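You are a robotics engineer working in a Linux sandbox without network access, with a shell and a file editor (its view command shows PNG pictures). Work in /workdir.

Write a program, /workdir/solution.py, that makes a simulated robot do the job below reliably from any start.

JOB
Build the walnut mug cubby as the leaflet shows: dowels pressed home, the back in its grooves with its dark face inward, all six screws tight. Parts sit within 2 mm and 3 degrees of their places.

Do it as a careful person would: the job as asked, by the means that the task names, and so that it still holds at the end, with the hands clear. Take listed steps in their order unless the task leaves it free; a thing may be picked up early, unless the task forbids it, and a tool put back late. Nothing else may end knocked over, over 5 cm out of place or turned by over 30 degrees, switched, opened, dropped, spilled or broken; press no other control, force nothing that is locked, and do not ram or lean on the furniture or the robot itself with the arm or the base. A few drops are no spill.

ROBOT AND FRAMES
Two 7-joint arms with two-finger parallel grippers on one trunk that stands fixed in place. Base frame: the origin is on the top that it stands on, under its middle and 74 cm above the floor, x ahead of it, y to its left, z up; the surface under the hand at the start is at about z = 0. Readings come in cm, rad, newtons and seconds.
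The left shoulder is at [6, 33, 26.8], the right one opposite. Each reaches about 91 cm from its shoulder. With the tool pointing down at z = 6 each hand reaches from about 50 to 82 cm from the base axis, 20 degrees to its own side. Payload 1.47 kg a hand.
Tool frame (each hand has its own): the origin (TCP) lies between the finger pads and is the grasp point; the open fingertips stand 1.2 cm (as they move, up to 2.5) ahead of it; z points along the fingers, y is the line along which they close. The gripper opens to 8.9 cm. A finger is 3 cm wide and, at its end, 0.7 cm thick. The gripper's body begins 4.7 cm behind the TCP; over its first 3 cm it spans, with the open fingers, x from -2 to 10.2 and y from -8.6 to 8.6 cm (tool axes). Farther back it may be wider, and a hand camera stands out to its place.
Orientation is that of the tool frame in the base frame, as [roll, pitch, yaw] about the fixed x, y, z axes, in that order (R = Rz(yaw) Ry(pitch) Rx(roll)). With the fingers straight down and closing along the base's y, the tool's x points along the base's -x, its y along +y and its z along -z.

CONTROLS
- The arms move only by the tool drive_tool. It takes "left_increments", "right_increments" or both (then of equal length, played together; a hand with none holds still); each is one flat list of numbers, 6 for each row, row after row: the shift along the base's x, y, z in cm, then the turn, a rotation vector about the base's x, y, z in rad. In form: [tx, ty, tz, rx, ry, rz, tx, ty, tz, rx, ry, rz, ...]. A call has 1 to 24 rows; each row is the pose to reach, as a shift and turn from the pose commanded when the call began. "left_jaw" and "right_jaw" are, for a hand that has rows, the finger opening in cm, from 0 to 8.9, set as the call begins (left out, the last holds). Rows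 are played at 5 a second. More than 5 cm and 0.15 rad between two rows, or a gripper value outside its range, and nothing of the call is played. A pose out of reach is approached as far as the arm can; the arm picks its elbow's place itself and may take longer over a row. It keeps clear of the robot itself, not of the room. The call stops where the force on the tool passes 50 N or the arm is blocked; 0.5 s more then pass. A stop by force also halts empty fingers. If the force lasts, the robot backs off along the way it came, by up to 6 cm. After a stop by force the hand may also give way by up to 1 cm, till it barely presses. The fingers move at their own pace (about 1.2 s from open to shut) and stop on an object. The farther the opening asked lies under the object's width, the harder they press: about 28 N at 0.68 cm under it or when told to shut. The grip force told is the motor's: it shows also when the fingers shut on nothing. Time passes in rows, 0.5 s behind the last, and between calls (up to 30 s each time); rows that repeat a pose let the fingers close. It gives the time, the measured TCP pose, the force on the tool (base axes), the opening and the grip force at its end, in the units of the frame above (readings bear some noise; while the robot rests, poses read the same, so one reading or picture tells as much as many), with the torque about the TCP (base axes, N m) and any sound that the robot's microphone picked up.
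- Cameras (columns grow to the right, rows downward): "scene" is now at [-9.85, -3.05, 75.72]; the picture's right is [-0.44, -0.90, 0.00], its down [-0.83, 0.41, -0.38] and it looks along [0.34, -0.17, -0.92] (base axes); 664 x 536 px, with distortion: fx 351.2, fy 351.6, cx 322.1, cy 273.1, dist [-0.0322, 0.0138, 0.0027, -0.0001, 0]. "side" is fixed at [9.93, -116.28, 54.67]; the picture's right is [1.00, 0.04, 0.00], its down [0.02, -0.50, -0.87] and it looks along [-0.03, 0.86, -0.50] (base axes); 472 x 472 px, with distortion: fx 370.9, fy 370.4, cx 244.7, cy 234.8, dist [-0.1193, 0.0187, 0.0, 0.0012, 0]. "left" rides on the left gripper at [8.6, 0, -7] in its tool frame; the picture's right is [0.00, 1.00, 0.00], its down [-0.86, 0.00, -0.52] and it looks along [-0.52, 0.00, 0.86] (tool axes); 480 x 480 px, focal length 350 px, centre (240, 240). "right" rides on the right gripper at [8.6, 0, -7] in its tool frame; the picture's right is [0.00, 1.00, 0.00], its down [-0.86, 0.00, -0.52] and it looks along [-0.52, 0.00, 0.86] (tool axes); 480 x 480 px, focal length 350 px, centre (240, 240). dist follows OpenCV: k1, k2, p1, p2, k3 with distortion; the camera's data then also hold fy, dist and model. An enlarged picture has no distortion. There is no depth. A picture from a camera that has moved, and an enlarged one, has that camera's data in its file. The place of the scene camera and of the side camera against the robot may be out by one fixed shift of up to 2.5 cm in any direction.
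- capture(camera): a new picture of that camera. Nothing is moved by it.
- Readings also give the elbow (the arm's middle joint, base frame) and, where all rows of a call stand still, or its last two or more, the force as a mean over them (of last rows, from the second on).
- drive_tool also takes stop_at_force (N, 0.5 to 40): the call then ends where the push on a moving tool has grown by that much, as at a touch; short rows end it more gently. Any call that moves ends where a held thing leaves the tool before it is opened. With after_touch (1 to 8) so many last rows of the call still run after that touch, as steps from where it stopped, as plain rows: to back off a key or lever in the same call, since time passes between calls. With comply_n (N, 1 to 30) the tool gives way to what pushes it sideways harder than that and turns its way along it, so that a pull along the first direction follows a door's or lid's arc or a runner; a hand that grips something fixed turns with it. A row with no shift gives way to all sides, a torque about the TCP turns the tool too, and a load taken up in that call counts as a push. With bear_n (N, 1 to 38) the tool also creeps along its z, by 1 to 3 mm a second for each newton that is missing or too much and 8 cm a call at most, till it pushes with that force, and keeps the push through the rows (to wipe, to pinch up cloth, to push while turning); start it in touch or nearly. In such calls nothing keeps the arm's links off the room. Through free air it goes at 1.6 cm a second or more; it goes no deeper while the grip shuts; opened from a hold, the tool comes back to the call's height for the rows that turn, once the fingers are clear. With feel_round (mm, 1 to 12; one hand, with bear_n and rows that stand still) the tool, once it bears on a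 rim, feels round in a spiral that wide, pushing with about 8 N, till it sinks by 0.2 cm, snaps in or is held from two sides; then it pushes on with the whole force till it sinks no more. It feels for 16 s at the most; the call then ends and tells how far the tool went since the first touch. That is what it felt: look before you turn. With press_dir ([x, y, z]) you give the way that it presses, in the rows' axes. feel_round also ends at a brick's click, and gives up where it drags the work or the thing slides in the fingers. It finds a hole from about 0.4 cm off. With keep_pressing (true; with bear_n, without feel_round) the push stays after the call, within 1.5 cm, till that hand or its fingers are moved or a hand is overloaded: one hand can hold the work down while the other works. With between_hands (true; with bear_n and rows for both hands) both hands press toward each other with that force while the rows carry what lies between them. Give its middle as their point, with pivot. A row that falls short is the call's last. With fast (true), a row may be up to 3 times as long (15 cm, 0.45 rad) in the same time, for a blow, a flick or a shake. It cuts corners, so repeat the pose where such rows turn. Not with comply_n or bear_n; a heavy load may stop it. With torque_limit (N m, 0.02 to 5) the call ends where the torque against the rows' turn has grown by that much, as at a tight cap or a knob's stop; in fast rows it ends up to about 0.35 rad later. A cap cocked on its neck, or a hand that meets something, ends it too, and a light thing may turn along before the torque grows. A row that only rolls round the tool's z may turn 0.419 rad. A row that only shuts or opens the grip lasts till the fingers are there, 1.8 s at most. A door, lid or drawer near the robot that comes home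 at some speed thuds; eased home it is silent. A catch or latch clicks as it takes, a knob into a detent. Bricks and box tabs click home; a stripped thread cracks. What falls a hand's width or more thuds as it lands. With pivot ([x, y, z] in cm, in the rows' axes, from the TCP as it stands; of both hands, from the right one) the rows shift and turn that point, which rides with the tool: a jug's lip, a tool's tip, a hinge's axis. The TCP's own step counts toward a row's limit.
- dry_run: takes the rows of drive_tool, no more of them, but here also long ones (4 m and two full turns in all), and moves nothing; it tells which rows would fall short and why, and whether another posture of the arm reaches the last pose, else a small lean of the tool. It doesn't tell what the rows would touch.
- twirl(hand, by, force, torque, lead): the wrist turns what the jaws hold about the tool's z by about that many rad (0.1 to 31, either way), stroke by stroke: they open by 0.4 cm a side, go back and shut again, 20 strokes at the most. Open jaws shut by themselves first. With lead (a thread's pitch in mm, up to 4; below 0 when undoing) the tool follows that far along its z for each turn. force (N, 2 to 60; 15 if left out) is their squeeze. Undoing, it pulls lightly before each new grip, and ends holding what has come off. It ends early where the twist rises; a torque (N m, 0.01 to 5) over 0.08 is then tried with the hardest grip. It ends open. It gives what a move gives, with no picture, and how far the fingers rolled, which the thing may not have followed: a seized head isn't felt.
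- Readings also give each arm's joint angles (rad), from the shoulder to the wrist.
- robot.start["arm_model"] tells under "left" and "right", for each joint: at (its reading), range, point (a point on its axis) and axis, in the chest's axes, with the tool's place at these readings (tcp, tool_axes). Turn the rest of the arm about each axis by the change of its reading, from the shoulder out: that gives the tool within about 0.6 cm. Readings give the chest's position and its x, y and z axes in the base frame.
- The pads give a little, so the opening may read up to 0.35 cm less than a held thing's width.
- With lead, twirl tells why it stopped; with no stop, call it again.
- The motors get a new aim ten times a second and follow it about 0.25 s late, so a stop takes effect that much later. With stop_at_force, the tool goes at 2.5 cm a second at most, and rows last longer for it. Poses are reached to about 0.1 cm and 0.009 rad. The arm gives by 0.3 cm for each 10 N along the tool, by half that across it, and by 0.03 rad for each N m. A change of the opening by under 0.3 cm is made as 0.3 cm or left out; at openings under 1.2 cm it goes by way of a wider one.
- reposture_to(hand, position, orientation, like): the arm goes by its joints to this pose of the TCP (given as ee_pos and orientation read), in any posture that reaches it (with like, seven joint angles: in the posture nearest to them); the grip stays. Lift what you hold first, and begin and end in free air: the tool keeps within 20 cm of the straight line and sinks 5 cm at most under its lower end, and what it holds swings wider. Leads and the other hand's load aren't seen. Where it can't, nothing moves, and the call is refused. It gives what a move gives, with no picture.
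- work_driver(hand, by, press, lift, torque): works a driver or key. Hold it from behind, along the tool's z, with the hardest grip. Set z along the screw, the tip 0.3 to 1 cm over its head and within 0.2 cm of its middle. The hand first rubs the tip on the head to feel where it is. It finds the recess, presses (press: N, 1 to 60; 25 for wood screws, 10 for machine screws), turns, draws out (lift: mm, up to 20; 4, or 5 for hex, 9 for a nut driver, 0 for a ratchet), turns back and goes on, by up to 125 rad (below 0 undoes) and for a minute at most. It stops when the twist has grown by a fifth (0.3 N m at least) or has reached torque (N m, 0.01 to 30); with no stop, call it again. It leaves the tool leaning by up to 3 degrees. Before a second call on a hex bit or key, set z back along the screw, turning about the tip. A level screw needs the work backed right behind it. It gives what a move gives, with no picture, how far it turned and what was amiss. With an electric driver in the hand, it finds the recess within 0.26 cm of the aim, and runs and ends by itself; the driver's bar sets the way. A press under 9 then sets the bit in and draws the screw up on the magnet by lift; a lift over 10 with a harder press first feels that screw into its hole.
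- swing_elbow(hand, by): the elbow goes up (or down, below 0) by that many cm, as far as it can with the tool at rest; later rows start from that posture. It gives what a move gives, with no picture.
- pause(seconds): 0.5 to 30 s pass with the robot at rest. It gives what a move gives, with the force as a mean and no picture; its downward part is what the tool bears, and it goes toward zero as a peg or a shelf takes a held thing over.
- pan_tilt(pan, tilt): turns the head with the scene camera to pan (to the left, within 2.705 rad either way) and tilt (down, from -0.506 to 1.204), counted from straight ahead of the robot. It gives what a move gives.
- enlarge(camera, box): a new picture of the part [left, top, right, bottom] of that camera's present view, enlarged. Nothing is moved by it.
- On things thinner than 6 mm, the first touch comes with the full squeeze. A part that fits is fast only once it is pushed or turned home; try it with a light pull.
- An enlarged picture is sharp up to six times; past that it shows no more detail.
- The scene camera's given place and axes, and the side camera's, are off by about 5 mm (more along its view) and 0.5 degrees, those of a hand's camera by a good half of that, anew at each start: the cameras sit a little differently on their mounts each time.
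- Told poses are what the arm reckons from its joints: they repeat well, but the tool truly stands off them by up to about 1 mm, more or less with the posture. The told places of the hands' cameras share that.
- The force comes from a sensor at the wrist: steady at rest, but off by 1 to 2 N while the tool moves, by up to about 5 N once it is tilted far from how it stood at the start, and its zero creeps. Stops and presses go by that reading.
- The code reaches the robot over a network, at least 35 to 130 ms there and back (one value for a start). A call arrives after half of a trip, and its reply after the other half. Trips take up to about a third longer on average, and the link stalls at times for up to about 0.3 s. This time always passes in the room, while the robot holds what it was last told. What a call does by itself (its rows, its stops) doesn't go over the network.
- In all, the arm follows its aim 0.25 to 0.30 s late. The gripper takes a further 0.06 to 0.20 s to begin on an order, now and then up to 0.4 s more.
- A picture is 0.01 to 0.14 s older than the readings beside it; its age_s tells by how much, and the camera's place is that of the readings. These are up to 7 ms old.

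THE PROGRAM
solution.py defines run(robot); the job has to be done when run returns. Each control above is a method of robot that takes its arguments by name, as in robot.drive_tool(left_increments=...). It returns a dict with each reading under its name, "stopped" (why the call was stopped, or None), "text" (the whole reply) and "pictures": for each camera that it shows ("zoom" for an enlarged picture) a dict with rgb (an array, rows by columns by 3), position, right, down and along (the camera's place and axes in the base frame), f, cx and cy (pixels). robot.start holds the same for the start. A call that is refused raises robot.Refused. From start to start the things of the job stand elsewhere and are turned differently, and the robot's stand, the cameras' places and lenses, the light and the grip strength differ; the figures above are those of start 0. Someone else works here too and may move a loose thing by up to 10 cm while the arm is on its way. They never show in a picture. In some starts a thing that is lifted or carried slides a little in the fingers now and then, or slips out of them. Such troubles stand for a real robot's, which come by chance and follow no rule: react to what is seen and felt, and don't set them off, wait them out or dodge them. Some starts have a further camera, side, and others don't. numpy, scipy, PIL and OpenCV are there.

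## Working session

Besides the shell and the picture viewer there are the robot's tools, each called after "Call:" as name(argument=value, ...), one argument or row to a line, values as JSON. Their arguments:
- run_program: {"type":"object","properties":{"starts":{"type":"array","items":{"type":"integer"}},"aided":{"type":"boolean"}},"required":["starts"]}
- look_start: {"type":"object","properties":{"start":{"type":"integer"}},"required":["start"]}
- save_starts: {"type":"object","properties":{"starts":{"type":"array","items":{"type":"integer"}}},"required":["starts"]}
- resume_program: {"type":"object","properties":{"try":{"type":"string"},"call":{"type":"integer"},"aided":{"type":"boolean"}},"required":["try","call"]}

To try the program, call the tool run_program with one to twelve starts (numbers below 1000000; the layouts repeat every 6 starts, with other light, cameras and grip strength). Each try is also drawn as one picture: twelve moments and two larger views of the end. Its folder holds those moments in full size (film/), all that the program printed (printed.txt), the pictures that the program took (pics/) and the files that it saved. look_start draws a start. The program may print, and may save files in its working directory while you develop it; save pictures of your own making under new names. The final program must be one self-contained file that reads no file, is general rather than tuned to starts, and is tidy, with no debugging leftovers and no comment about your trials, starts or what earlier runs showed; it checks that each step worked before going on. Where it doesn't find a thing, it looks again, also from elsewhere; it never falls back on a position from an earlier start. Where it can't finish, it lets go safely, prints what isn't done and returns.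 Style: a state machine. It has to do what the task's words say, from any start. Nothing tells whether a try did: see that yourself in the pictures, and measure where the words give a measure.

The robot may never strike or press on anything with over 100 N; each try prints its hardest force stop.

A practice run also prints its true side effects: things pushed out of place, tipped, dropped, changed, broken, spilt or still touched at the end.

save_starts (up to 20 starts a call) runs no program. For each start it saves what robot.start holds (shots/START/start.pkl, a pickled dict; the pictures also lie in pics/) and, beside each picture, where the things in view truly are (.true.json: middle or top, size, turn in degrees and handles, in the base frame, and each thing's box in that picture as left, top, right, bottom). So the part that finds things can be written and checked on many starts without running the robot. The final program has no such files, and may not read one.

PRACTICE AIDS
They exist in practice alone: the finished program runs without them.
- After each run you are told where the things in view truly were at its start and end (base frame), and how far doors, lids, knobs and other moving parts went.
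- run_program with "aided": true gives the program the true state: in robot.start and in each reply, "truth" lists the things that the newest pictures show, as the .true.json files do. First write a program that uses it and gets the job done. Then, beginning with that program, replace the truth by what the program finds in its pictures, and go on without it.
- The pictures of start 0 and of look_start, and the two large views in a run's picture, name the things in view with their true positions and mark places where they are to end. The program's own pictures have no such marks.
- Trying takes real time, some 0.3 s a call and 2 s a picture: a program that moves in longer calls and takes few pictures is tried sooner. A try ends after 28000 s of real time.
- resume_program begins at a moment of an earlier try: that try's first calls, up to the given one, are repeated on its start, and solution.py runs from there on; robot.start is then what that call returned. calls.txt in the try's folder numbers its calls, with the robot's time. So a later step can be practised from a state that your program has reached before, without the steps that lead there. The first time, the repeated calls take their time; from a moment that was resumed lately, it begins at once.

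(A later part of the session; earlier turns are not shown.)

```bash
cd /workdir/dev; sed -n 381,721p d_job.py
```

```text
            if self.measure_back()[(1 - lead) // 2] > 0.3:
                hand.follow([self.back_at(lead, x, 0.25, -0.6, 0.03)], 0.15)
                for z, tilt in ((-0.75, 0.024), (-0.85, 0.016), (-1.0, 0.009)):
                    hand.wiggle(self.back_at(lead, x, 0.25, z, tilt), sway)
                if self.measure_back(1.5).min() > 0.25:
                    return self.lower_back
            hand.rise(2.5, 0.5)
        raise Trouble("the back doesn't find its grooves")

    def lower_back(self):
        """Leads the back down its grooves as far as the fingers clear the divider, and lets it slide home."""
        hand = self.main
        self.park(self.far)
        low = self.back_at(1, 0, 0, -14, 0)
        low = shifted(low, (UPPER + TIP + 0.2 - low[2, 3]) * Z)
        for goal in (self.back_at(1, 0, 0, -3, 0), self.back_at(1, 0, 0, -8, 0), low):
            if goal[2, 3] < hand.T[2, 3]:
                hand.touch(goal, 12)
                log("lowering", hand.T[2, 3] - goal[2, 3], hand.force)
        if hand.T[2, 3] > low[2, 3] + 3:
            return self.start_back
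        hand.release(1.2)
        self.add_part("back")
        return self.seat_back

    def seat_back(self):
        """Presses the back's upper edge down on both sides of the divider."""
        hand, (x, _, z) = self.main, np.add(PLACE["back"], (0, 0, HALF["back"][2]))
        hand.rise(max(z + TIP + 7 - hand.T[2, 3], 0))
        if self.again:
            self.find("cubby")
        if max(self.height_at((x, y, z), 16 if self.again else 8, 4.5) for y in (8, -8)) > 0.1:
            raise Trouble("the back isn't home")
        return self.next_step()

    # the top

    def pass_top(self):
        side = self.main.side
        grip = aimed((-7.1, -9.3 * side, 0), (np.cos(rad(55)), side * np.sin(rad(55)), 0), -X)
        self.hand_over(self.main, [flat(38, 0, rad(55) * side, 44), flat(36, 8 * side, rad(60) * side, 44)], grip)
        return self.turn_top

    def turn_top(self):
        self.park(self.main)
        for posture in WRIST_TURN:
            self.far.take_posture(posture)
        return self.lay_top

    def top_at(self, x, y, z):
        return self.place["cubby"] @ pose(np.add(PLACE["top"], (x, y, z))) @ inverse(self.far.held[0])

    def measure_top(self):
        """How far the held top is off its place; the cubby is taken as known, as the top hides it."""
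        return difference(pose(PLACE["top"]), self.measure_over(self.far, TOP_SPREAD, 0.5, (1e-4,) * 3))

    def way_out(self, T):
        """The far hand's way from the top's front edge into free air."""
        return [shifted(drawn_back(T, 6.5), by) for by in ((0, 0, 0), (0, 0, 7), (3, -5 * self.main.side, 11))]

    def lay_top(self):
        """Lays the top on the back's edge and slides it on until its groove drops over that."""
        hand, side = self.far, self.main.side
        if self.again:
            hand.rise(max(self.top_at(0, 0, 4)[2, 3] - hand.T[2, 3], 0), 0.5)
            hand.take_posture(WRIST_TURN[-1])
            self.find("cubby")
            self.park(self.main)
        home = self.top_at(0, 0, 0)
        hand.travel(self.top_at(-2.5, -3 * side, 4), self.top_at(0, 0, 2), home, *self.way_out(home))
        self.watch(self.main, (0, -1, UPPER), [((4, 2, 55), X), ((4, 4, 55), Y)])
        self.measure_over(hand, TOP_SPREAD, 3.0)
        for z in (2.0, 1.0):
            hand.line(self.top_at(-0.45, 0, z))
            self.measure_top()
        axes = self.place["cubby"][:3, :3]
        hand.touch(self.top_at(-0.45, 0, 0.05), 9, 0.15)
        off = self.measure_top()
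        for goal, twist in ((0.2, 0), (-0.35, 0), (0.3, 0.004), (-0.4, -0.004), (0.45, 0), (-0.5, 0.008), (0.5, -0.008), (-0.5, 0)):
            T = turned(hand.aim, (twist - off[5]) * Z, apply(self.place["cubby"], PLACE["top"]))
            hand.touch(shifted(T, axes @ (goal - off[0], -off[1], 0)), 11, 0.1)
            off = self.measure_top()
            if off[2] < 0.3 and abs(off[4]) < 0.011:
                break
        else:
            raise Trouble("the top's groove doesn't go over the back")
        for _ in range(4):
            if abs(off[1]) < 0.05:
                break
            hand.drive([shifted(hand.aim, axes @ (0, -off[1], 0))] * 3)
            off = self.measure_top()
        hand.release(3.2)
        self.add_part("top")
        return self.leave_top

    def leave_top(self):
        hand = self.far
        if not self.again:
            for T, pace in zip(self.way_out(hand.aim), (0.8, 3, 3)):
                hand.line(T, pace)
        self.park(hand)
        return self.true_top

    def push_flush(self, point, direction):
        """Pushes the top with the side of the shut fingers until these also meet the upright under it."""
        hand, T = self.main, self.place["cubby"]
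        direction = T[:3, :3] @ direction
        options = [aimed(apply(T, point) - 1.55 * direction, -Z, s * direction) for s in (-1, 1)]
        ways = [[shifted(flush, 6 * Z - 2 * direction), shifted(flush, -2 * direction), shifted(flush, 0.5 * direction)]
                for flush in options]
        above, beside, beyond = ways[hand.choose(ways)]
        hand.jaw(0)
        hand.travel(above, beside, beyond)
        if not hand.touch(beside, 5):
            hand.touch(beyond, 5, 0.1)
        hand.line(beside, 1.0)
        hand.line(above)

    def true_top(self):
        """Checks that the top lies flush and down on the uprights, and nudges it where it doesn't."""
        self.main.jaw(WIDE_OPEN)
        if self.again:
            self.find("cubby")
        x, y, yaw = self.measure_laid_top()
        pushes = [((7.5 * np.sign(off), end, TOP), -np.sign(off) * X)
                  for end in (16.2, -16.2) for off in [x - yaw * end] if abs(off) > 0.16 + 0.02 * self.tries]
        pushes += [((0, 17 * np.sign(y), TOP), -np.sign(y) * Y)] * bool(abs(y) > 0.1 + 0.02 * self.tries)
        for point, direction in pushes:
            self.push_flush(point, direction)
        if pushes or self.height_at((4.5, 0, TOP), 12) > 0.12:
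            return self.true_top
        return self.next_step()

    # the screws

    def fetch_driver(self):
        hand = self.main
        self.find("block")
        hand.jaw(6.5)
        self.find_driver()
        grip = self.place["driver"] @ DRIVER_GRIP
        hand.travel(shifted(grip, 8 * Z), grip, shifted(grip, 21 * Z))
        if (hand.touch(grip, 6) and hand.T[2, 3] > grip[2, 3] + 0.5) or not hand.grasp(4.2):
            hand.jaw(6.5)
            hand.rise(8)
            raise Trouble("the fingers don't get the driver")
        self.tip = np.array([0, 0, hand.T[2, 3] - DRIVER_TIP])
        self.bar = bar_end(hand.look(apply(hand.T, self.tip), 3))
        del self.place["driver"], self.cell.boxes["driver"]
        self.carry_driver(False)
        return self.gauge_bit

    def carry_driver(self, screw_on):
        hand, self.screw_on = self.main, screw_on
        hand.carry(pose((0, 0, self.tip[2] - 16.5)), (2.1, 2.1, 5.5))
        bit = ((9, 2.5), (6, 1), (4, 1), (2, 1), (0.5 - SCREW * screw_on, 0.5))
        hand.load = np.r_[hand.load, [(*self.tip[:2], self.tip[2] - back, radius) for back, radius in bit]]

    def look_at_bit(self, *points):
        """An enlarged view of the bit. Between two of them the driver tilts by a little or slides by much."""
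        hand = self.main
        view = hand.look([apply(hand.T, self.tip), *points], 3)
        shift, self.bar = bar_end(view) - self.bar, bar_end(view)
        if abs(shift[1]) > 0.004:
            self.tip, shift = self.tip + SLIDE_PER_SHIFT * shift[1] * Z, shift * (1, 0)
        self.tip = self.tip + TILT_PER_SHIFT @ shift
        log("bit at", self.tip, "bar", self.bar * 100)
        self.carry_driver(self.screw_on)
        return view

    def bit_seen(self, view):
        """Where a view shows the bare bit's point, of which the distance along the tool is known."""
        eye = apply(inverse(view.tool), view.T[:3, 3])
        ray = view.tool[:3, :3].T @ bit_point(view, np.linalg.norm(self.tip - eye))
        return eye + ray * (self.tip[2] - eye[2]) / ray[2]

    def gauge_bit(self):
        """Draws the driver out, and finds its bit's point and the hole that it stood in."""
        hand = self.main
        hand.rise(max(12.1 + 1.5 * self.again - apply(hand.T, self.tip)[2], 0.5), 1.0)
        view = self.look_at_bit()
        self.tip = self.bit_seen(view)
        hole = np.r_[apply(view.tool, self.tip)[:2], BLOCK_TOP]
        off = spot_offset(view, hole, BLOCK_HOLE, view.grey)
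        self.holster = inverse(self.place["block"]) @ flat(*(hole if off is None else hole + off)[:2], yaw_of(view.tool))
        log("tip", self.tip, self.holster)
        self.carry_driver(False)
        hand.rise(9)
        return self.next_step()

    def bit_over(self, thing, point, above, headings=None):
        """Takes the bit over a point of a thing; gives the pose that the bit is to have there, and a view of both."""
        to_tool = pose(-self.tip)
        options = [flat(*point[:2], heading, point[2]) @ aimed((0, 0, 0), -Z, X) @ to_tool
                   for heading in headings or self.outward(thing, point, 8)]
        T, _ = self.approach(thing, options, above)
        return T @ inverse(to_tool), self.look_at_bit(apply(self.place[thing], point))

    def bit_to(self, T, above, pace=3.0):
        self.main.line(shifted(T, above * Z) @ pose(-self.tip), pace)

    def work_driver(self, **options):
        """Gives the height of the bit at the end."""
        hand = self.main
        reply = self.cell.call("work_driver", hand=hand.name, **options)
        hand.aim = hand.T
        log("worked", reply["stopped"], "bit at", apply(hand.T, self.tip))
        return apply(hand.T, self.tip)[2]

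    def fetch_screw(self):
        """Draws a screw out of the stand on the bit's magnet."""
        hand, pin = self.main, self.screws[0]
        self.screws.append(self.screws.pop(0))
        if self.tip[2] > DRIVER_GRIP[2, 3] - DRIVER_TIP + 1.5:
            return self.return_driver
        T, view = self.bit_over("stand", (*pin, SCREW_HEAD), 3.5)
        off = screw_head(view, apply(self.place["stand"], (*pin, SCREW_HEAD)))
        if off is None:
            raise Trouble("the screw isn't seen in the stand")
        T = shifted(T, off)
        self.tip = self.tip + np.clip((self.bit_seen(view) - self.tip) / 2, -0.1, 0.1)
        self.bit_to(T, 0.55)
        longer = self.work_driver(by=1.0, press=6, lift=20) - PICKED_UP
        self.bit_to(T, 7, 1.0)
        if not screw_hangs(self.look_at_bit(), self.tip):
            return self.return_driver if self.tries == 2 else self.fetch_screw
        log("picked", longer)
        if 0.15 < abs(longer) < 0.8:
            self.tip = self.tip + longer * (self.tip - MOUNT[:3, 3]) / (self.tip - MOUNT[:3, 3])[2]
        self.screws.remove(pin)
        self.carry_driver(True)
        return self.drive_screw

    def drive_screw(self):
        T, view = self.bit_over("cubby", np.add(self.hole, (0, 0, SCREW - 0.25)), 4)
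        if not screw_hangs(view, self.tip):
            self.carry_driver(False)
            return self.fetch_screw if self.screws else self.give_up
        self.bit_to(T, 0.5)
        self.proud = self.work_driver(by=60.0, press=25, lift=15) - TOP
        self.bit_to(T, 2, 1.0)
        return self.check_screw

    def check_screw(self):
        """A screw is tight when the driver came to a stand with it and its head lies flush in the top."""
        head = apply(self.place["cubby"], self.hole)
        view = self.look_at_bit(head)
        if screw_hangs(view, self.tip):
            return self.drive_screw
        self.carry_driver(False)
        if self.proud < 0.2 and screw_head(view, head) is not None:
            self.filled.append(self.hole)
            return self.next_step()
        T, _ = self.bit_over("cubby", np.add(self.hole, (0, 0, max(self.proud + 0.2, 0))), 4)
        self.bit_to(T, 0.55)
        self.proud = self.work_driver(by=60.0, press=32, lift=4) - TOP
        self.bit_to(T, 5, 1.0)
        return self.check_screw

    def return_driver(self):
        """Stands the driver in its hole in the block."""
        hand, hole = self.main, np.r_[self.holster[:2, 3], BLOCK_TOP]
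        T, view = self.bit_over("block", hole, 14, [yaw_of(self.holster)])
        self.bit_to(T, 4)
        view = self.look_at_bit(T[:3, 3])
        self.tip = self.tip + np.clip(self.bit_seen(view) - self.tip, -0.3, 0.3)
        off = spot_offset(view, T[:3, 3], BLOCK_HOLE, view.grey)
        T = T if off is None else shifted(T, off)
        self.bit_to(T, 1)
        home = shifted(T, (DRIVER_TIP - BLOCK_TOP) * Z) @ pose(-self.tip)
        hand.touch(shifted(home, -0.4 * Z), 6, 0.4)
        log("holstered", hand.T[:3, 3] - home[:3, 3], hand.force)
        if hand.T[2, 3] > home[2, 3] + 0.6:
            self.bit_to(T, 14)
            raise Trouble("the driver doesn't go into its hole")
        hand.release(6.5)
        self.tip = None
        self.note("driver", flat(*home[:2, 3], yaw_of(home)))
        hand.rise(9)
        self.find_driver()
        return self.next_step()

    # the end

    def finish(self):
        """A last look from above shows the six heads in the top."""
        self.main.jaw(WIDE_OPEN)
        view = self.find("cubby")
        for hole in SCREW_HOLES:
            if screw_head(view, apply(self.place["cubby"], hole)) is None:
                print(f"The head of the screw at {hole[:2]} isn't seen from here.")
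        print("The cubby is built.")

    def recover(self, state, trouble):
        """Gives the state to go on with after a step did not work out."""
        print(f"{state.__name__}: {trouble}")
        log("TROUBLE", state.__name__, trouble, self.cell.reply["stopped"])
        if state == self.give_up:
            return None
        if isinstance(trouble, Astray):
            self.pending = state
            return self.square_up
        return self.give_up if isinstance(trouble, Lost) else state

    def set_down(self, hand):
        """Lays what a hand holds on a free part of the table."""
        ends, ways = sorted(self.place[thing][1, 3] for thing in ("rack", "block")), []
        for pitch in rad((35, 60, 90)):
            for spot in [(x, y, 0) for y in np.linspace(*ends, 7) for x in (20, 34, 48)]:
                away = unit(spot - hand.base)
                T = aimed(spot, np.cos(pitch) * away - np.sin(pitch) * Z, np.cross(Z, away))
                T = shifted(T, -corners(T @ hand.held[0], hand.held[1])[:, 2].min() * Z)
                ways.append([shifted(T, 2 * Z), T, drawn_back(T, 7)])
        above, low, out = ways[hand.choose(ways)]
        hand.travel(above, low, out)
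        hand.touch(shifted(low, -Z), 4)
        hand.release(WIDE_OPEN)
        hand.line(out)

    def give_up(self):
        """Puts down what the hands hold, takes them clear and tells what is left to do."""
        for hand in self.cell.hands:
            steps = [self.return_driver] * bool(hand.held and self.tip is not None)
            for step in steps + [lambda: hand.held and self.set_down(hand), lambda: self.park(hand)]:
                try:
                    step()
                except (Trouble, self.cell.robot.Refused) as trouble:
                    print(f"While letting go: {trouble}")
        counts = [sum(hole not in self.filled for hole in holes) for holes in (sum(HOLES.values(), []), SCREW_HOLES)]
        print(f"Not done: {counts[0]} dowels, {counts[1]} screws, parts {[part for part in PLACE if part not in self.built]}")


def run(robot):
    job = Job(robot)
    state = job.survey
    while state:
        state = job.enter(state)
        try:
            state = state()
        except (Trouble, robot.Refused) as trouble:
            state = job.recover(state, trouble)
```

```bash
cd /workdir/dev; cat kit.py c_table.py
```

```text
# ---------------------------------------------------------------- the kit
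# The cubby's frame lies under the middle of its bottom: x toward its back, y to the left, z up.
# A part's frame lies in its middle, with the axes that it has in the finished cubby.

THICK, HEIGHT = 1.6, 18.3
UPPER = THICK + HEIGHT
HALF = {"bottom": (7.5, 17, 0.8), "left side": (7.5, 0.8, 9.15), "right side": (7.5, 0.8, 9.15),
        "divider": (6.85, 0.8, 9.15), "back": (0.15, 15.9, 9.65), "top": (7.5, 17, 0.8)}
PLACE = {"bottom": (0, 0, 0.8), "left side": (0, 16.2, 10.75), "right side": (0, -16.2, 10.75),
         "divider": (-0.65, 0, 10.75), "back": (6.57, 0, 10.75), "top": (0, 0, 20.7)}
HOLES = {part: [(x, PLACE[part][1], THICK) for x in (-4.8, 3.5)] for part in ("left side", "right side", "divider")}

# The rack's frame: x along its boards, y across them, z up from the table.
SLOT = {"back": -11.15, "right side": -6.0, "divider": -0.5, "left side": 5.0, "top": 11.0}
RACK_FLOOR = 0.8


def in_rack(part, slot=None):
    """The pose of a part in the rack's frame."""
    axes = {"back": np.c_[Y, -X, Z], "top": np.c_[Z, -X, -Y]}.get(part, np.c_[Z, -Y, X])
    return pose((0, SLOT[slot or part], RACK_FLOOR + (np.abs(axes) @ HALF[part])[2]), axes)


RACK_BASE = [(pose((0, 0, 0.4)), (7, 14.5, 0.4))] + [(pose((x, 0, 2)), (1.5, 14.5, 2)) for x in (-5.5, 5.5)]
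STAND = (pose((0, 0, 1.55)), (3, 9, 1.55))
BLOCK = (pose((0, 0, 3.5)), (3.5, 9.5, 3.5))
DRIVER = (pose((0, 0, 15.9)), (2.1, 2.1, 6.7))
LEAFLET = [(x, y, z) for x, z in ((-9.65, 0), (9.65, 0), (6.5, 26.5)) for y in (-21, 21)]
LEAFLET_STEPS = [(pose((0.3 * z, 0, z + 2.2)), (9.65 - 0.3 * z, 21, 2.2)) for z in np.arange(6) * 4.4]
STAND_PINS = (pose((0, 0, 3.8)), (1.9, 7.9, 0.7))
BLOCK_TOOLS = (pose((0, 0, 13.3)), (2, 6.5, 6.5))
HOLE_RADIUS = 0.39
PINS = [(x, y) for x in (-1.5, 1.5) for y in (-7.5, -4.5, -1.5, 1.5, 4.5, 7.5)]
SCREW_HEAD, DOWEL_TOP = 3.95, 4.5
DOWEL, DOWEL_HOME, DOWEL_HALF = 3.0, 3.5, (0.4, 0.4, 1.5)

# The tool's pose from a dowel's middle: it leans, so that the arm also reaches the holes near its own base.
DOWEL_GRIP = aimed((0, 0, 0.5), turn(rad(15) * Y) @ -Z, X) @ pose((-0.6, 0, -TIP))

# The tool's poses from a board's frame: in the rack, at the dowel end, and at the upper end.
RACK_GRIP = {"left side": aimed((6.5, 0, 1.5), -X, Z), "right side": aimed((8.1, 0, 1.5), -X, Z),
             "divider": aimed((6.3, 0, 1.5), -X, Z), "back": aimed((0, 0, 8.3), -Z, -Y), "top": aimed((6.2, 0, 0), -X, -Y)}
FOOT_GRIP = aimed((-1, 0, -7.65), Z, -X)
HEAD_GRIP = aimed((0.3, 0, 7.6), -Z, X)
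TOP_SPREAD = (0.5, 0.1, 0.5, 0.03, 0.05, 0.02)

# Postures, high over the table, by which the wrist that holds the top turns round without its weight twisting it.
WRIST_TURN = [(0.9, -0.5, 0, 1.3, 0.2, 2.2, 2.4), (1.5, -0.4, 0, 1.5, -0.5, 1.8, -0.4),
              (1.4, -0.3, 0, 1.6, -1.8, 1.0, -0.1), (0.9, -0.4, 0, 1.9, -2.5, 1.1, 0.4)]

DRIVER_TOP, DRIVER_TIP = 22.6, 0.6
DRIVER_GRIP = aimed((0, 0, DRIVER_TOP - 3.3), -Z, X)
SCREW, HEAD_RADIUS, TOP = 3.5, 0.4, UPPER + THICK
SCREW_HOLES = [(x, y, TOP) for y in (16.2, -16.2, 0) for x in (-4.8, 3.5)]
PICKED_UP = SCREW_HEAD + 1.75

BLOCK_TOP, BLOCK_HOLE = 7.0, 0.55

# As seen by the hand's camera, in rad: from the end of the driver's bar to its bit. When that end is seen to shift,
# the driver has slid along the fingers or tilted between them, and its bit has gone by so many cm for each rad.
BAR_TO_BIT, SLIDE_PER_SHIFT, TILT_PER_SHIFT = (0.004, -0.075), -60, np.array([(0, -35), (33, 0), (0, 0)])


# ---------------------------------------------------------------- the things on the table

class Table:
    """What is known of the things on the table, and the ways to look for them.

    The main hand is the one before which the kit lies; the other one is the far hand."""

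    def __init__(self, robot):
        self.cell = Cell(robot)
        self.main, self.far = self.cell.hands
        self.place = {}
        self.racked, self.built, self.filled = list(SLOT), ["bottom"], []

    def shapes(self, thing):
        """The boxes that a thing consists of, in its own frame."""
        if thing == "rack":
            return RACK_BASE + [(in_rack(part), HALF[part]) for part in self.racked]
        if thing == "cubby":
            return [(pose(PLACE[part]), HALF[part]) for part in self.built]
        return {"stand": [STAND], "block": [BLOCK], "driver": [DRIVER], "leaflet": LEAFLET_STEPS}[thing]

    def boxes(self, *things):
        return [(self.place[thing] @ T, half) for thing in things if thing in self.place for T, half in self.shapes(thing)]

    def loads(self):
        return [(hand.T @ hand.held[0], hand.held[1]) for hand in self.cell.hands if hand.held]

    def hiders(self, *but):
        return self.boxes(*(thing for thing in self.place if thing not in ("leaflet", *but)))

    def note(self, thing, T=None):
        """Keeps where a thing stands, for the arms to stay clear of it."""
        self.place[thing] = T = self.place[thing] if T is None else T
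        extra = {"stand": [STAND_PINS], "block": [BLOCK_TOOLS]}.get(thing, [])
        self.cell.boxes[thing] = self.boxes(thing) + [(T @ B, half) for B, half in extra]

    def add_part(self, part):
        self.built.append(part)
        self.note("cubby")

    def search(self, thing, views, near=None, within=13.0):
        """Looks for a thing's shape in the views, all over the table or near a point; tells whether it is there."""
        colour, low, high, yaws, spacing, least = SEARCH[thing]
        if near is not None:
            low, high = near[:2] - within, near[:2] + within
        solids = [LEAFLET] if thing == "leaflet" else [corners(*box) for box in self.shapes(thing)]
        hiders = self.boxes(*(other for other in ("rack", "driver") if other != thing)) + self.loads()
        hiders += self.boxes("block") if thing == "stand" else []
        T, score = Silhouettes(views, colour, solids, hiders).find(low, high, rad(yaws), spacing)
        log("search", thing, T, score)
        if score > least:
            self.note(thing, T)
        return score > least

    def sightings(self, thing, view, camera=None):
        """A thing's outline, and the cubby's free holes; the numbers are its shift and turn on the table."""
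        T, hiders, shapes = self.place[thing], self.hiders(thing) + self.loads(), self.shapes(thing)
        if thing == "rack" and "back" in self.racked:  # the thin back may lean in its slot
            B, half = shapes.pop(len(RACK_BASE) + self.racked.index("back"))
            hiders.append((T @ B, np.add(half, (0.8, 0, 0))))
        holes = SCREW_HOLES if "top" in self.built else [hole for part in HOLES for hole in HOLES[part]]
        holes = [hole for hole in holes if hole not in self.filled and thing == "cubby"]
        return [Sighting(view, lambda n: T @ flat(*n[:3]), shapes, hiders, rings, camera=camera)
                for rings in [None] + [ring_outline(holes, HOLE_RADIUS)] * bool(holes)]

    def track(self, thing, view, least=0.5, doubt=0.15):
        """Makes a thing's place exact; tells whether it stands about where it stood."""
        fit = Fit(self.sightings(thing, view), (0.5, 0.5, 0.03), 1.0)
        share = fit.share(0.25 if thing == "rack" else 0.1)
        log("track", thing, fit.numbers * (1, 1, 57.3), "share", share, fit.supports, "doubt", fit.doubt)
        if share < least or fit.doubt[:2].max() > doubt:
            return False
        self.note(thing, self.place[thing] @ flat(*fit.numbers))
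        return True

    def find(self, thing):
        """Looks for a thing from high above, from several places if need be."""
        hand, middle = self.main, self.place[thing][:3, 3]
        for offset in ((0, 0), (8, 8), (8, -8)):
            eye = np.r_[np.array([max(middle[0], 26), middle[1]]) + offset, 52 + 6 * ("top" in self.built)]
            options = [viewpoint(eye, middle, X)]
            if hand.held:  # the load hides the middle of the picture
                sides = [self.place[thing][:3, :3] @ turn(heading * Z) @ X for heading in self.outward(thing, (0, 0), 6)]
                options = [aimed(np.r_[middle[:2] + np.divide(offset, 2), 48], -Z, side) for side in sides]
            hand.travel(options[hand.choose([[option] for option in options])])
            view = hand.look()
            if self.track(thing, view) or (self.search(thing, [view], middle) and self.track(thing, view)):
                return view
        raise Trouble(f"the {thing} is not to be seen")

    def find_driver(self):
        """Finds the middle and the turn of the driver's square upper end, from straight above."""
        hand = self.main
        for _ in range(4):
            T = self.place["driver"]
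            hand.travel(viewpoint(T[:3, 3] + 50 * Z, T[:3, 3], X))
            view = hand.look(apply(T, (0, 0, DRIVER_TOP)), 6)
            patches = cv2.findContours(is_yellow(view).astype(np.uint8), cv2.RETR_EXTERNAL, cv2.CHAIN_APPROX_NONE)[0]
            outline = max(patches, key=cv2.contourArea, default=np.zeros((1, 1, 2)))[:, 0] + 0.5
            middle, size, angle = cv2.minAreaRect(view.at_height(outline, DRIVER_TOP - 0.5)[:, :2].astype(np.float32))
            log("driver", middle, size, angle)
            if np.abs(np.subtract(size, 4.2)).max() < 0.35:
                self.note("driver", flat(*middle, yaw_of(T) + wrap(4 * (rad(angle) - yaw_of(T))) / 4))
                return
            if not self.search("driver", [hand.look()], T[:3, 3]):
                break
        raise Trouble("the driver is not to be seen")

    def approach(self, thing, options, above):
        """Takes the main hand over the best of some poses in a thing's frame and looks; gives that pose and the view."""
        hand = self.main
        for least, doubt in ((0.5, 0.15), (0.4, 1), (0.3, 1), (0.3, 1)):
            targets = [self.place[thing] @ option for option in options]
            best = hand.choose([[drawn_back(T, above), T] for T in targets])
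            hand.travel(drawn_back(targets[best], above), targets[best])
            view = hand.look()
            if not self.track(thing, view, least, doubt):
                self.find(thing)
                if thing == "cubby" and len(self.built) == 1 and self.off_site()[1].max() > 2:
                    raise Astray("the bottom has been moved")
            elif np.linalg.norm((self.place[thing] @ options[best] - targets[best])[:3, 3]) < 1.2:
                return self.place[thing] @ options[best], view
        raise Trouble(f"the {thing} doesn't keep its place")

    def outward(self, thing, point, count):
        """Headings in a thing's frame, those first that point away from the main arm's base."""
        away = np.array(point[:2]) - apply(inverse(self.place[thing]), self.main.base)[:2]
        return sorted(np.arange(count) * 2 * np.pi / count, key=lambda h: -away @ (np.cos(h), np.sin(h)))

    def watch(self, hand, target, eyes):
        """Takes a hand's camera to one of some eyes, with their upward sides; y counts toward the main arm's side."""
        T = self.place["cubby"] @ np.diag((1, self.main.side, 1, 1))
        options = [viewpoint(apply(T, eye), apply(T, target), T[:3, :3] @ up) for eye, up in eyes]
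        hand.travel(options[hand.choose([[option] for option in options])])

    def park(self, hand):
        """Takes a hand up and away, with its arm's broad shoulder turned from where the other one works."""
        away = np.array((24, 8 * hand.side, 0) if hand is self.main else (-12, 41 * hand.side, 0))
        posture = hand.travel(aimed(hand.base + away + 47 * Z, -Z, away))
        if abs(hand.q[0] - posture[0]) > 0.2:
            hand.reposture(posture)

    def building_site(self):
        """Where both arms can work on the cubby and nothing stands in its way."""
        side, others = self.main.side, self.boxes("rack", "block", "stand", "leaflet")
        rim = np.array([(x, y, 1) for x in np.linspace(-7.5, 7.5, 5) for y in np.linspace(-17, 17, 9)])

        def cost(T):
            gap = min(box_distance(apply(T, rim), B, half).min() for B, half in others)
            reach = np.linalg.norm(apply(T, (-4.8, 16.2 * side, 0)) - self.main.base)
            return np.hypot(T[0, 3] - 28.5, (T[1, 3] - 24 * side) / 1.5) + 2 * max(3.5 - gap, 0) + 2 * max(16.5 - reach, 0)

        sites = [flat(x, y * side, rad(32.5 - x) * side) for x in np.arange(26.5, 30, 0.5) for y in np.arange(20, 28, 0.5)]
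        return min(sites, key=cost)

    def off_site(self):
        """The middle and the ends of the bottom's face, and how far each lies from its place on the building site."""
        spots = np.array([(0, 0, THICK), (0, 11, THICK), (0, -11, THICK)])
        return spots, np.linalg.norm(apply(self.building_site(), spots) - apply(self.place["cubby"], spots), axis=1)

    def locate_in_rack(self, part, view):
        """The pose of one board in the rack, where it has some play."""
        rack, slot = self.place["rack"], pose((0, SLOT[part], 2))
        others = [(rack @ B, half) for B, half in RACK_BASE + [(in_rack(p), HALF[p]) for p in self.racked if p != part]]
        board = Sighting(view, lambda n: rack @ slot @ moved(np.eye(4), n[:6]) @ inverse(slot) @ in_rack(part),
                         [(np.eye(4), HALF[part])], others + self.boxes("cubby"))
        fit = Fit([board], (0.5, 0.15, 0.05, 0.03, 0.002, 0.015), 1.3)
        log("in rack", part, fit.numbers, fit.support, fit.doubt)
        if fit.share(0.1) < 0.5:
            raise Trouble(f"the {part} isn't seen in the rack")
        return board.place(fit.numbers)

    def measure_held(self, holder, views):
        """Finds how a board lies in a hand, which these views show."""
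        (T, half), tool = holder.held, holder.tool_in(views[0])
        best, found = 0.6, None
        for reach, slide, twist in [(2.0, 0.4, 0)] + [(3.5, 1.5, twist) for twist in (0, 0.2, -0.2, 0.4, -0.4, 0.6, -0.6)]:
            B = pose(R=turn(twist * Y)) @ T
            sightings = [Sighting(view, lambda n: tool @ moved(np.eye(4), n[:6]) @ B, [(np.eye(4), half)], self.hiders())
                         for view in views]
            fit = Fit(sightings, (slide, 0.15, slide, 0.015, 0.08, 0.008), reach)
            share = fit.share(0.08)
            log("held", holder.name, twist, fit.numbers, "share", share, fit.support, "doubt", fit.doubt)
            if share > best:
                best, found = share, moved(np.eye(4), fit.numbers) @ B
            if best > 0.75:
                break
        if found is None:
            raise Trouble(f"the board isn't seen in the {holder.name} hand")
        holder.carry(found, half)
        if np.linalg.norm((found - T)[:3, 3]) > 3:
            raise Trouble(f"the board has shifted in the {holder.name} hand")

    def measure_over(self, holder, spread, reach, cubby_spread=(0.2, 0.2, 0.006)):
        """The other hand's camera sees how a board lies in the holder's fingers; gives its pose in the cubby's frame."""
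        T, tool, (B, half), view = self.place["cubby"], holder.T, holder.held, holder.other.look()
        gripper = [(tool @ pose((0, 0, -3)), (1.7, 2.3, 5.7)), (tool @ pose((0, 0, -12)), (6, 6, 8))]
        mount = np.repeat((0.3, 0.006), 3) * (1 if holder is self.main else 0.1)

        def camera(n):
            return view.T @ moved(np.eye(4), n[9:15])

        board = Sighting(view, lambda n: tool @ moved(np.eye(4), n[:6]) @ B, [(np.eye(4), half)],
                         self.hiders("driver") + gripper, camera=camera)
        cubby = Sighting(view, lambda n: T @ flat(*n[6:9]), self.shapes("cubby"),
                         self.hiders("cubby", "driver") + self.loads() + gripper, camera=camera)
        fit = Fit([board, cubby], (*spread, *cubby_spread, *mount), reach)
        relative = inverse(cubby.place(fit.numbers)) @ board.place(fit.numbers)
        log("over", fit.numbers[:9], fit.supports, cubby.expected, relative, fit.doubt[:9])
        if fit.supports[0] < 0.5 or (fit.supports[1] < 0.5 and cubby.expected > 20 and cubby_spread[0] > 0.01):
            raise Trouble("the board isn't seen over the cubby")
        holder.carry(moved(np.eye(4), fit.numbers[:6]) @ B, half)
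        self.note("cubby", cubby.place(fit.numbers))
        return relative

    def measure_laid_top(self):
        """The shift and turn by which the loose top lies off the uprights, as seen from behind and from one end."""
        T, views = self.place["cubby"], []
        for eyes in ([((22, 10, 45), X)], [((0, 25, 48), Y), ((4, 25, 48), X)]):
            self.watch(self.main, (0, 0, 15), eyes)
            views.append(self.main.look())
        *frame, top = self.shapes("cubby")
        sightings = [Sighting(view, place, boxes, self.hiders("cubby") + [(T @ B, half) for B, half in rest])
                     for view in views for place, boxes, rest in ((lambda n: T @ flat(*n[:3]), frame, [top]),
                                                                  (lambda n: T @ flat(*n[:3]) @ flat(*n[3:6]), [top], frame))]
        fit = Fit(sightings, (0.3, 0.3, 0.01, 0.5, 0.5, 0.02), 1.5)
        log("laid top", fit.numbers, fit.supports, fit.doubt)
        if fit.share(0.15) < 0.6:
            raise Trouble("the top isn't seen on the cubby")
        self.note("cubby", T @ flat(*fit.numbers[:3]))
        return fit.numbers[3:]
```

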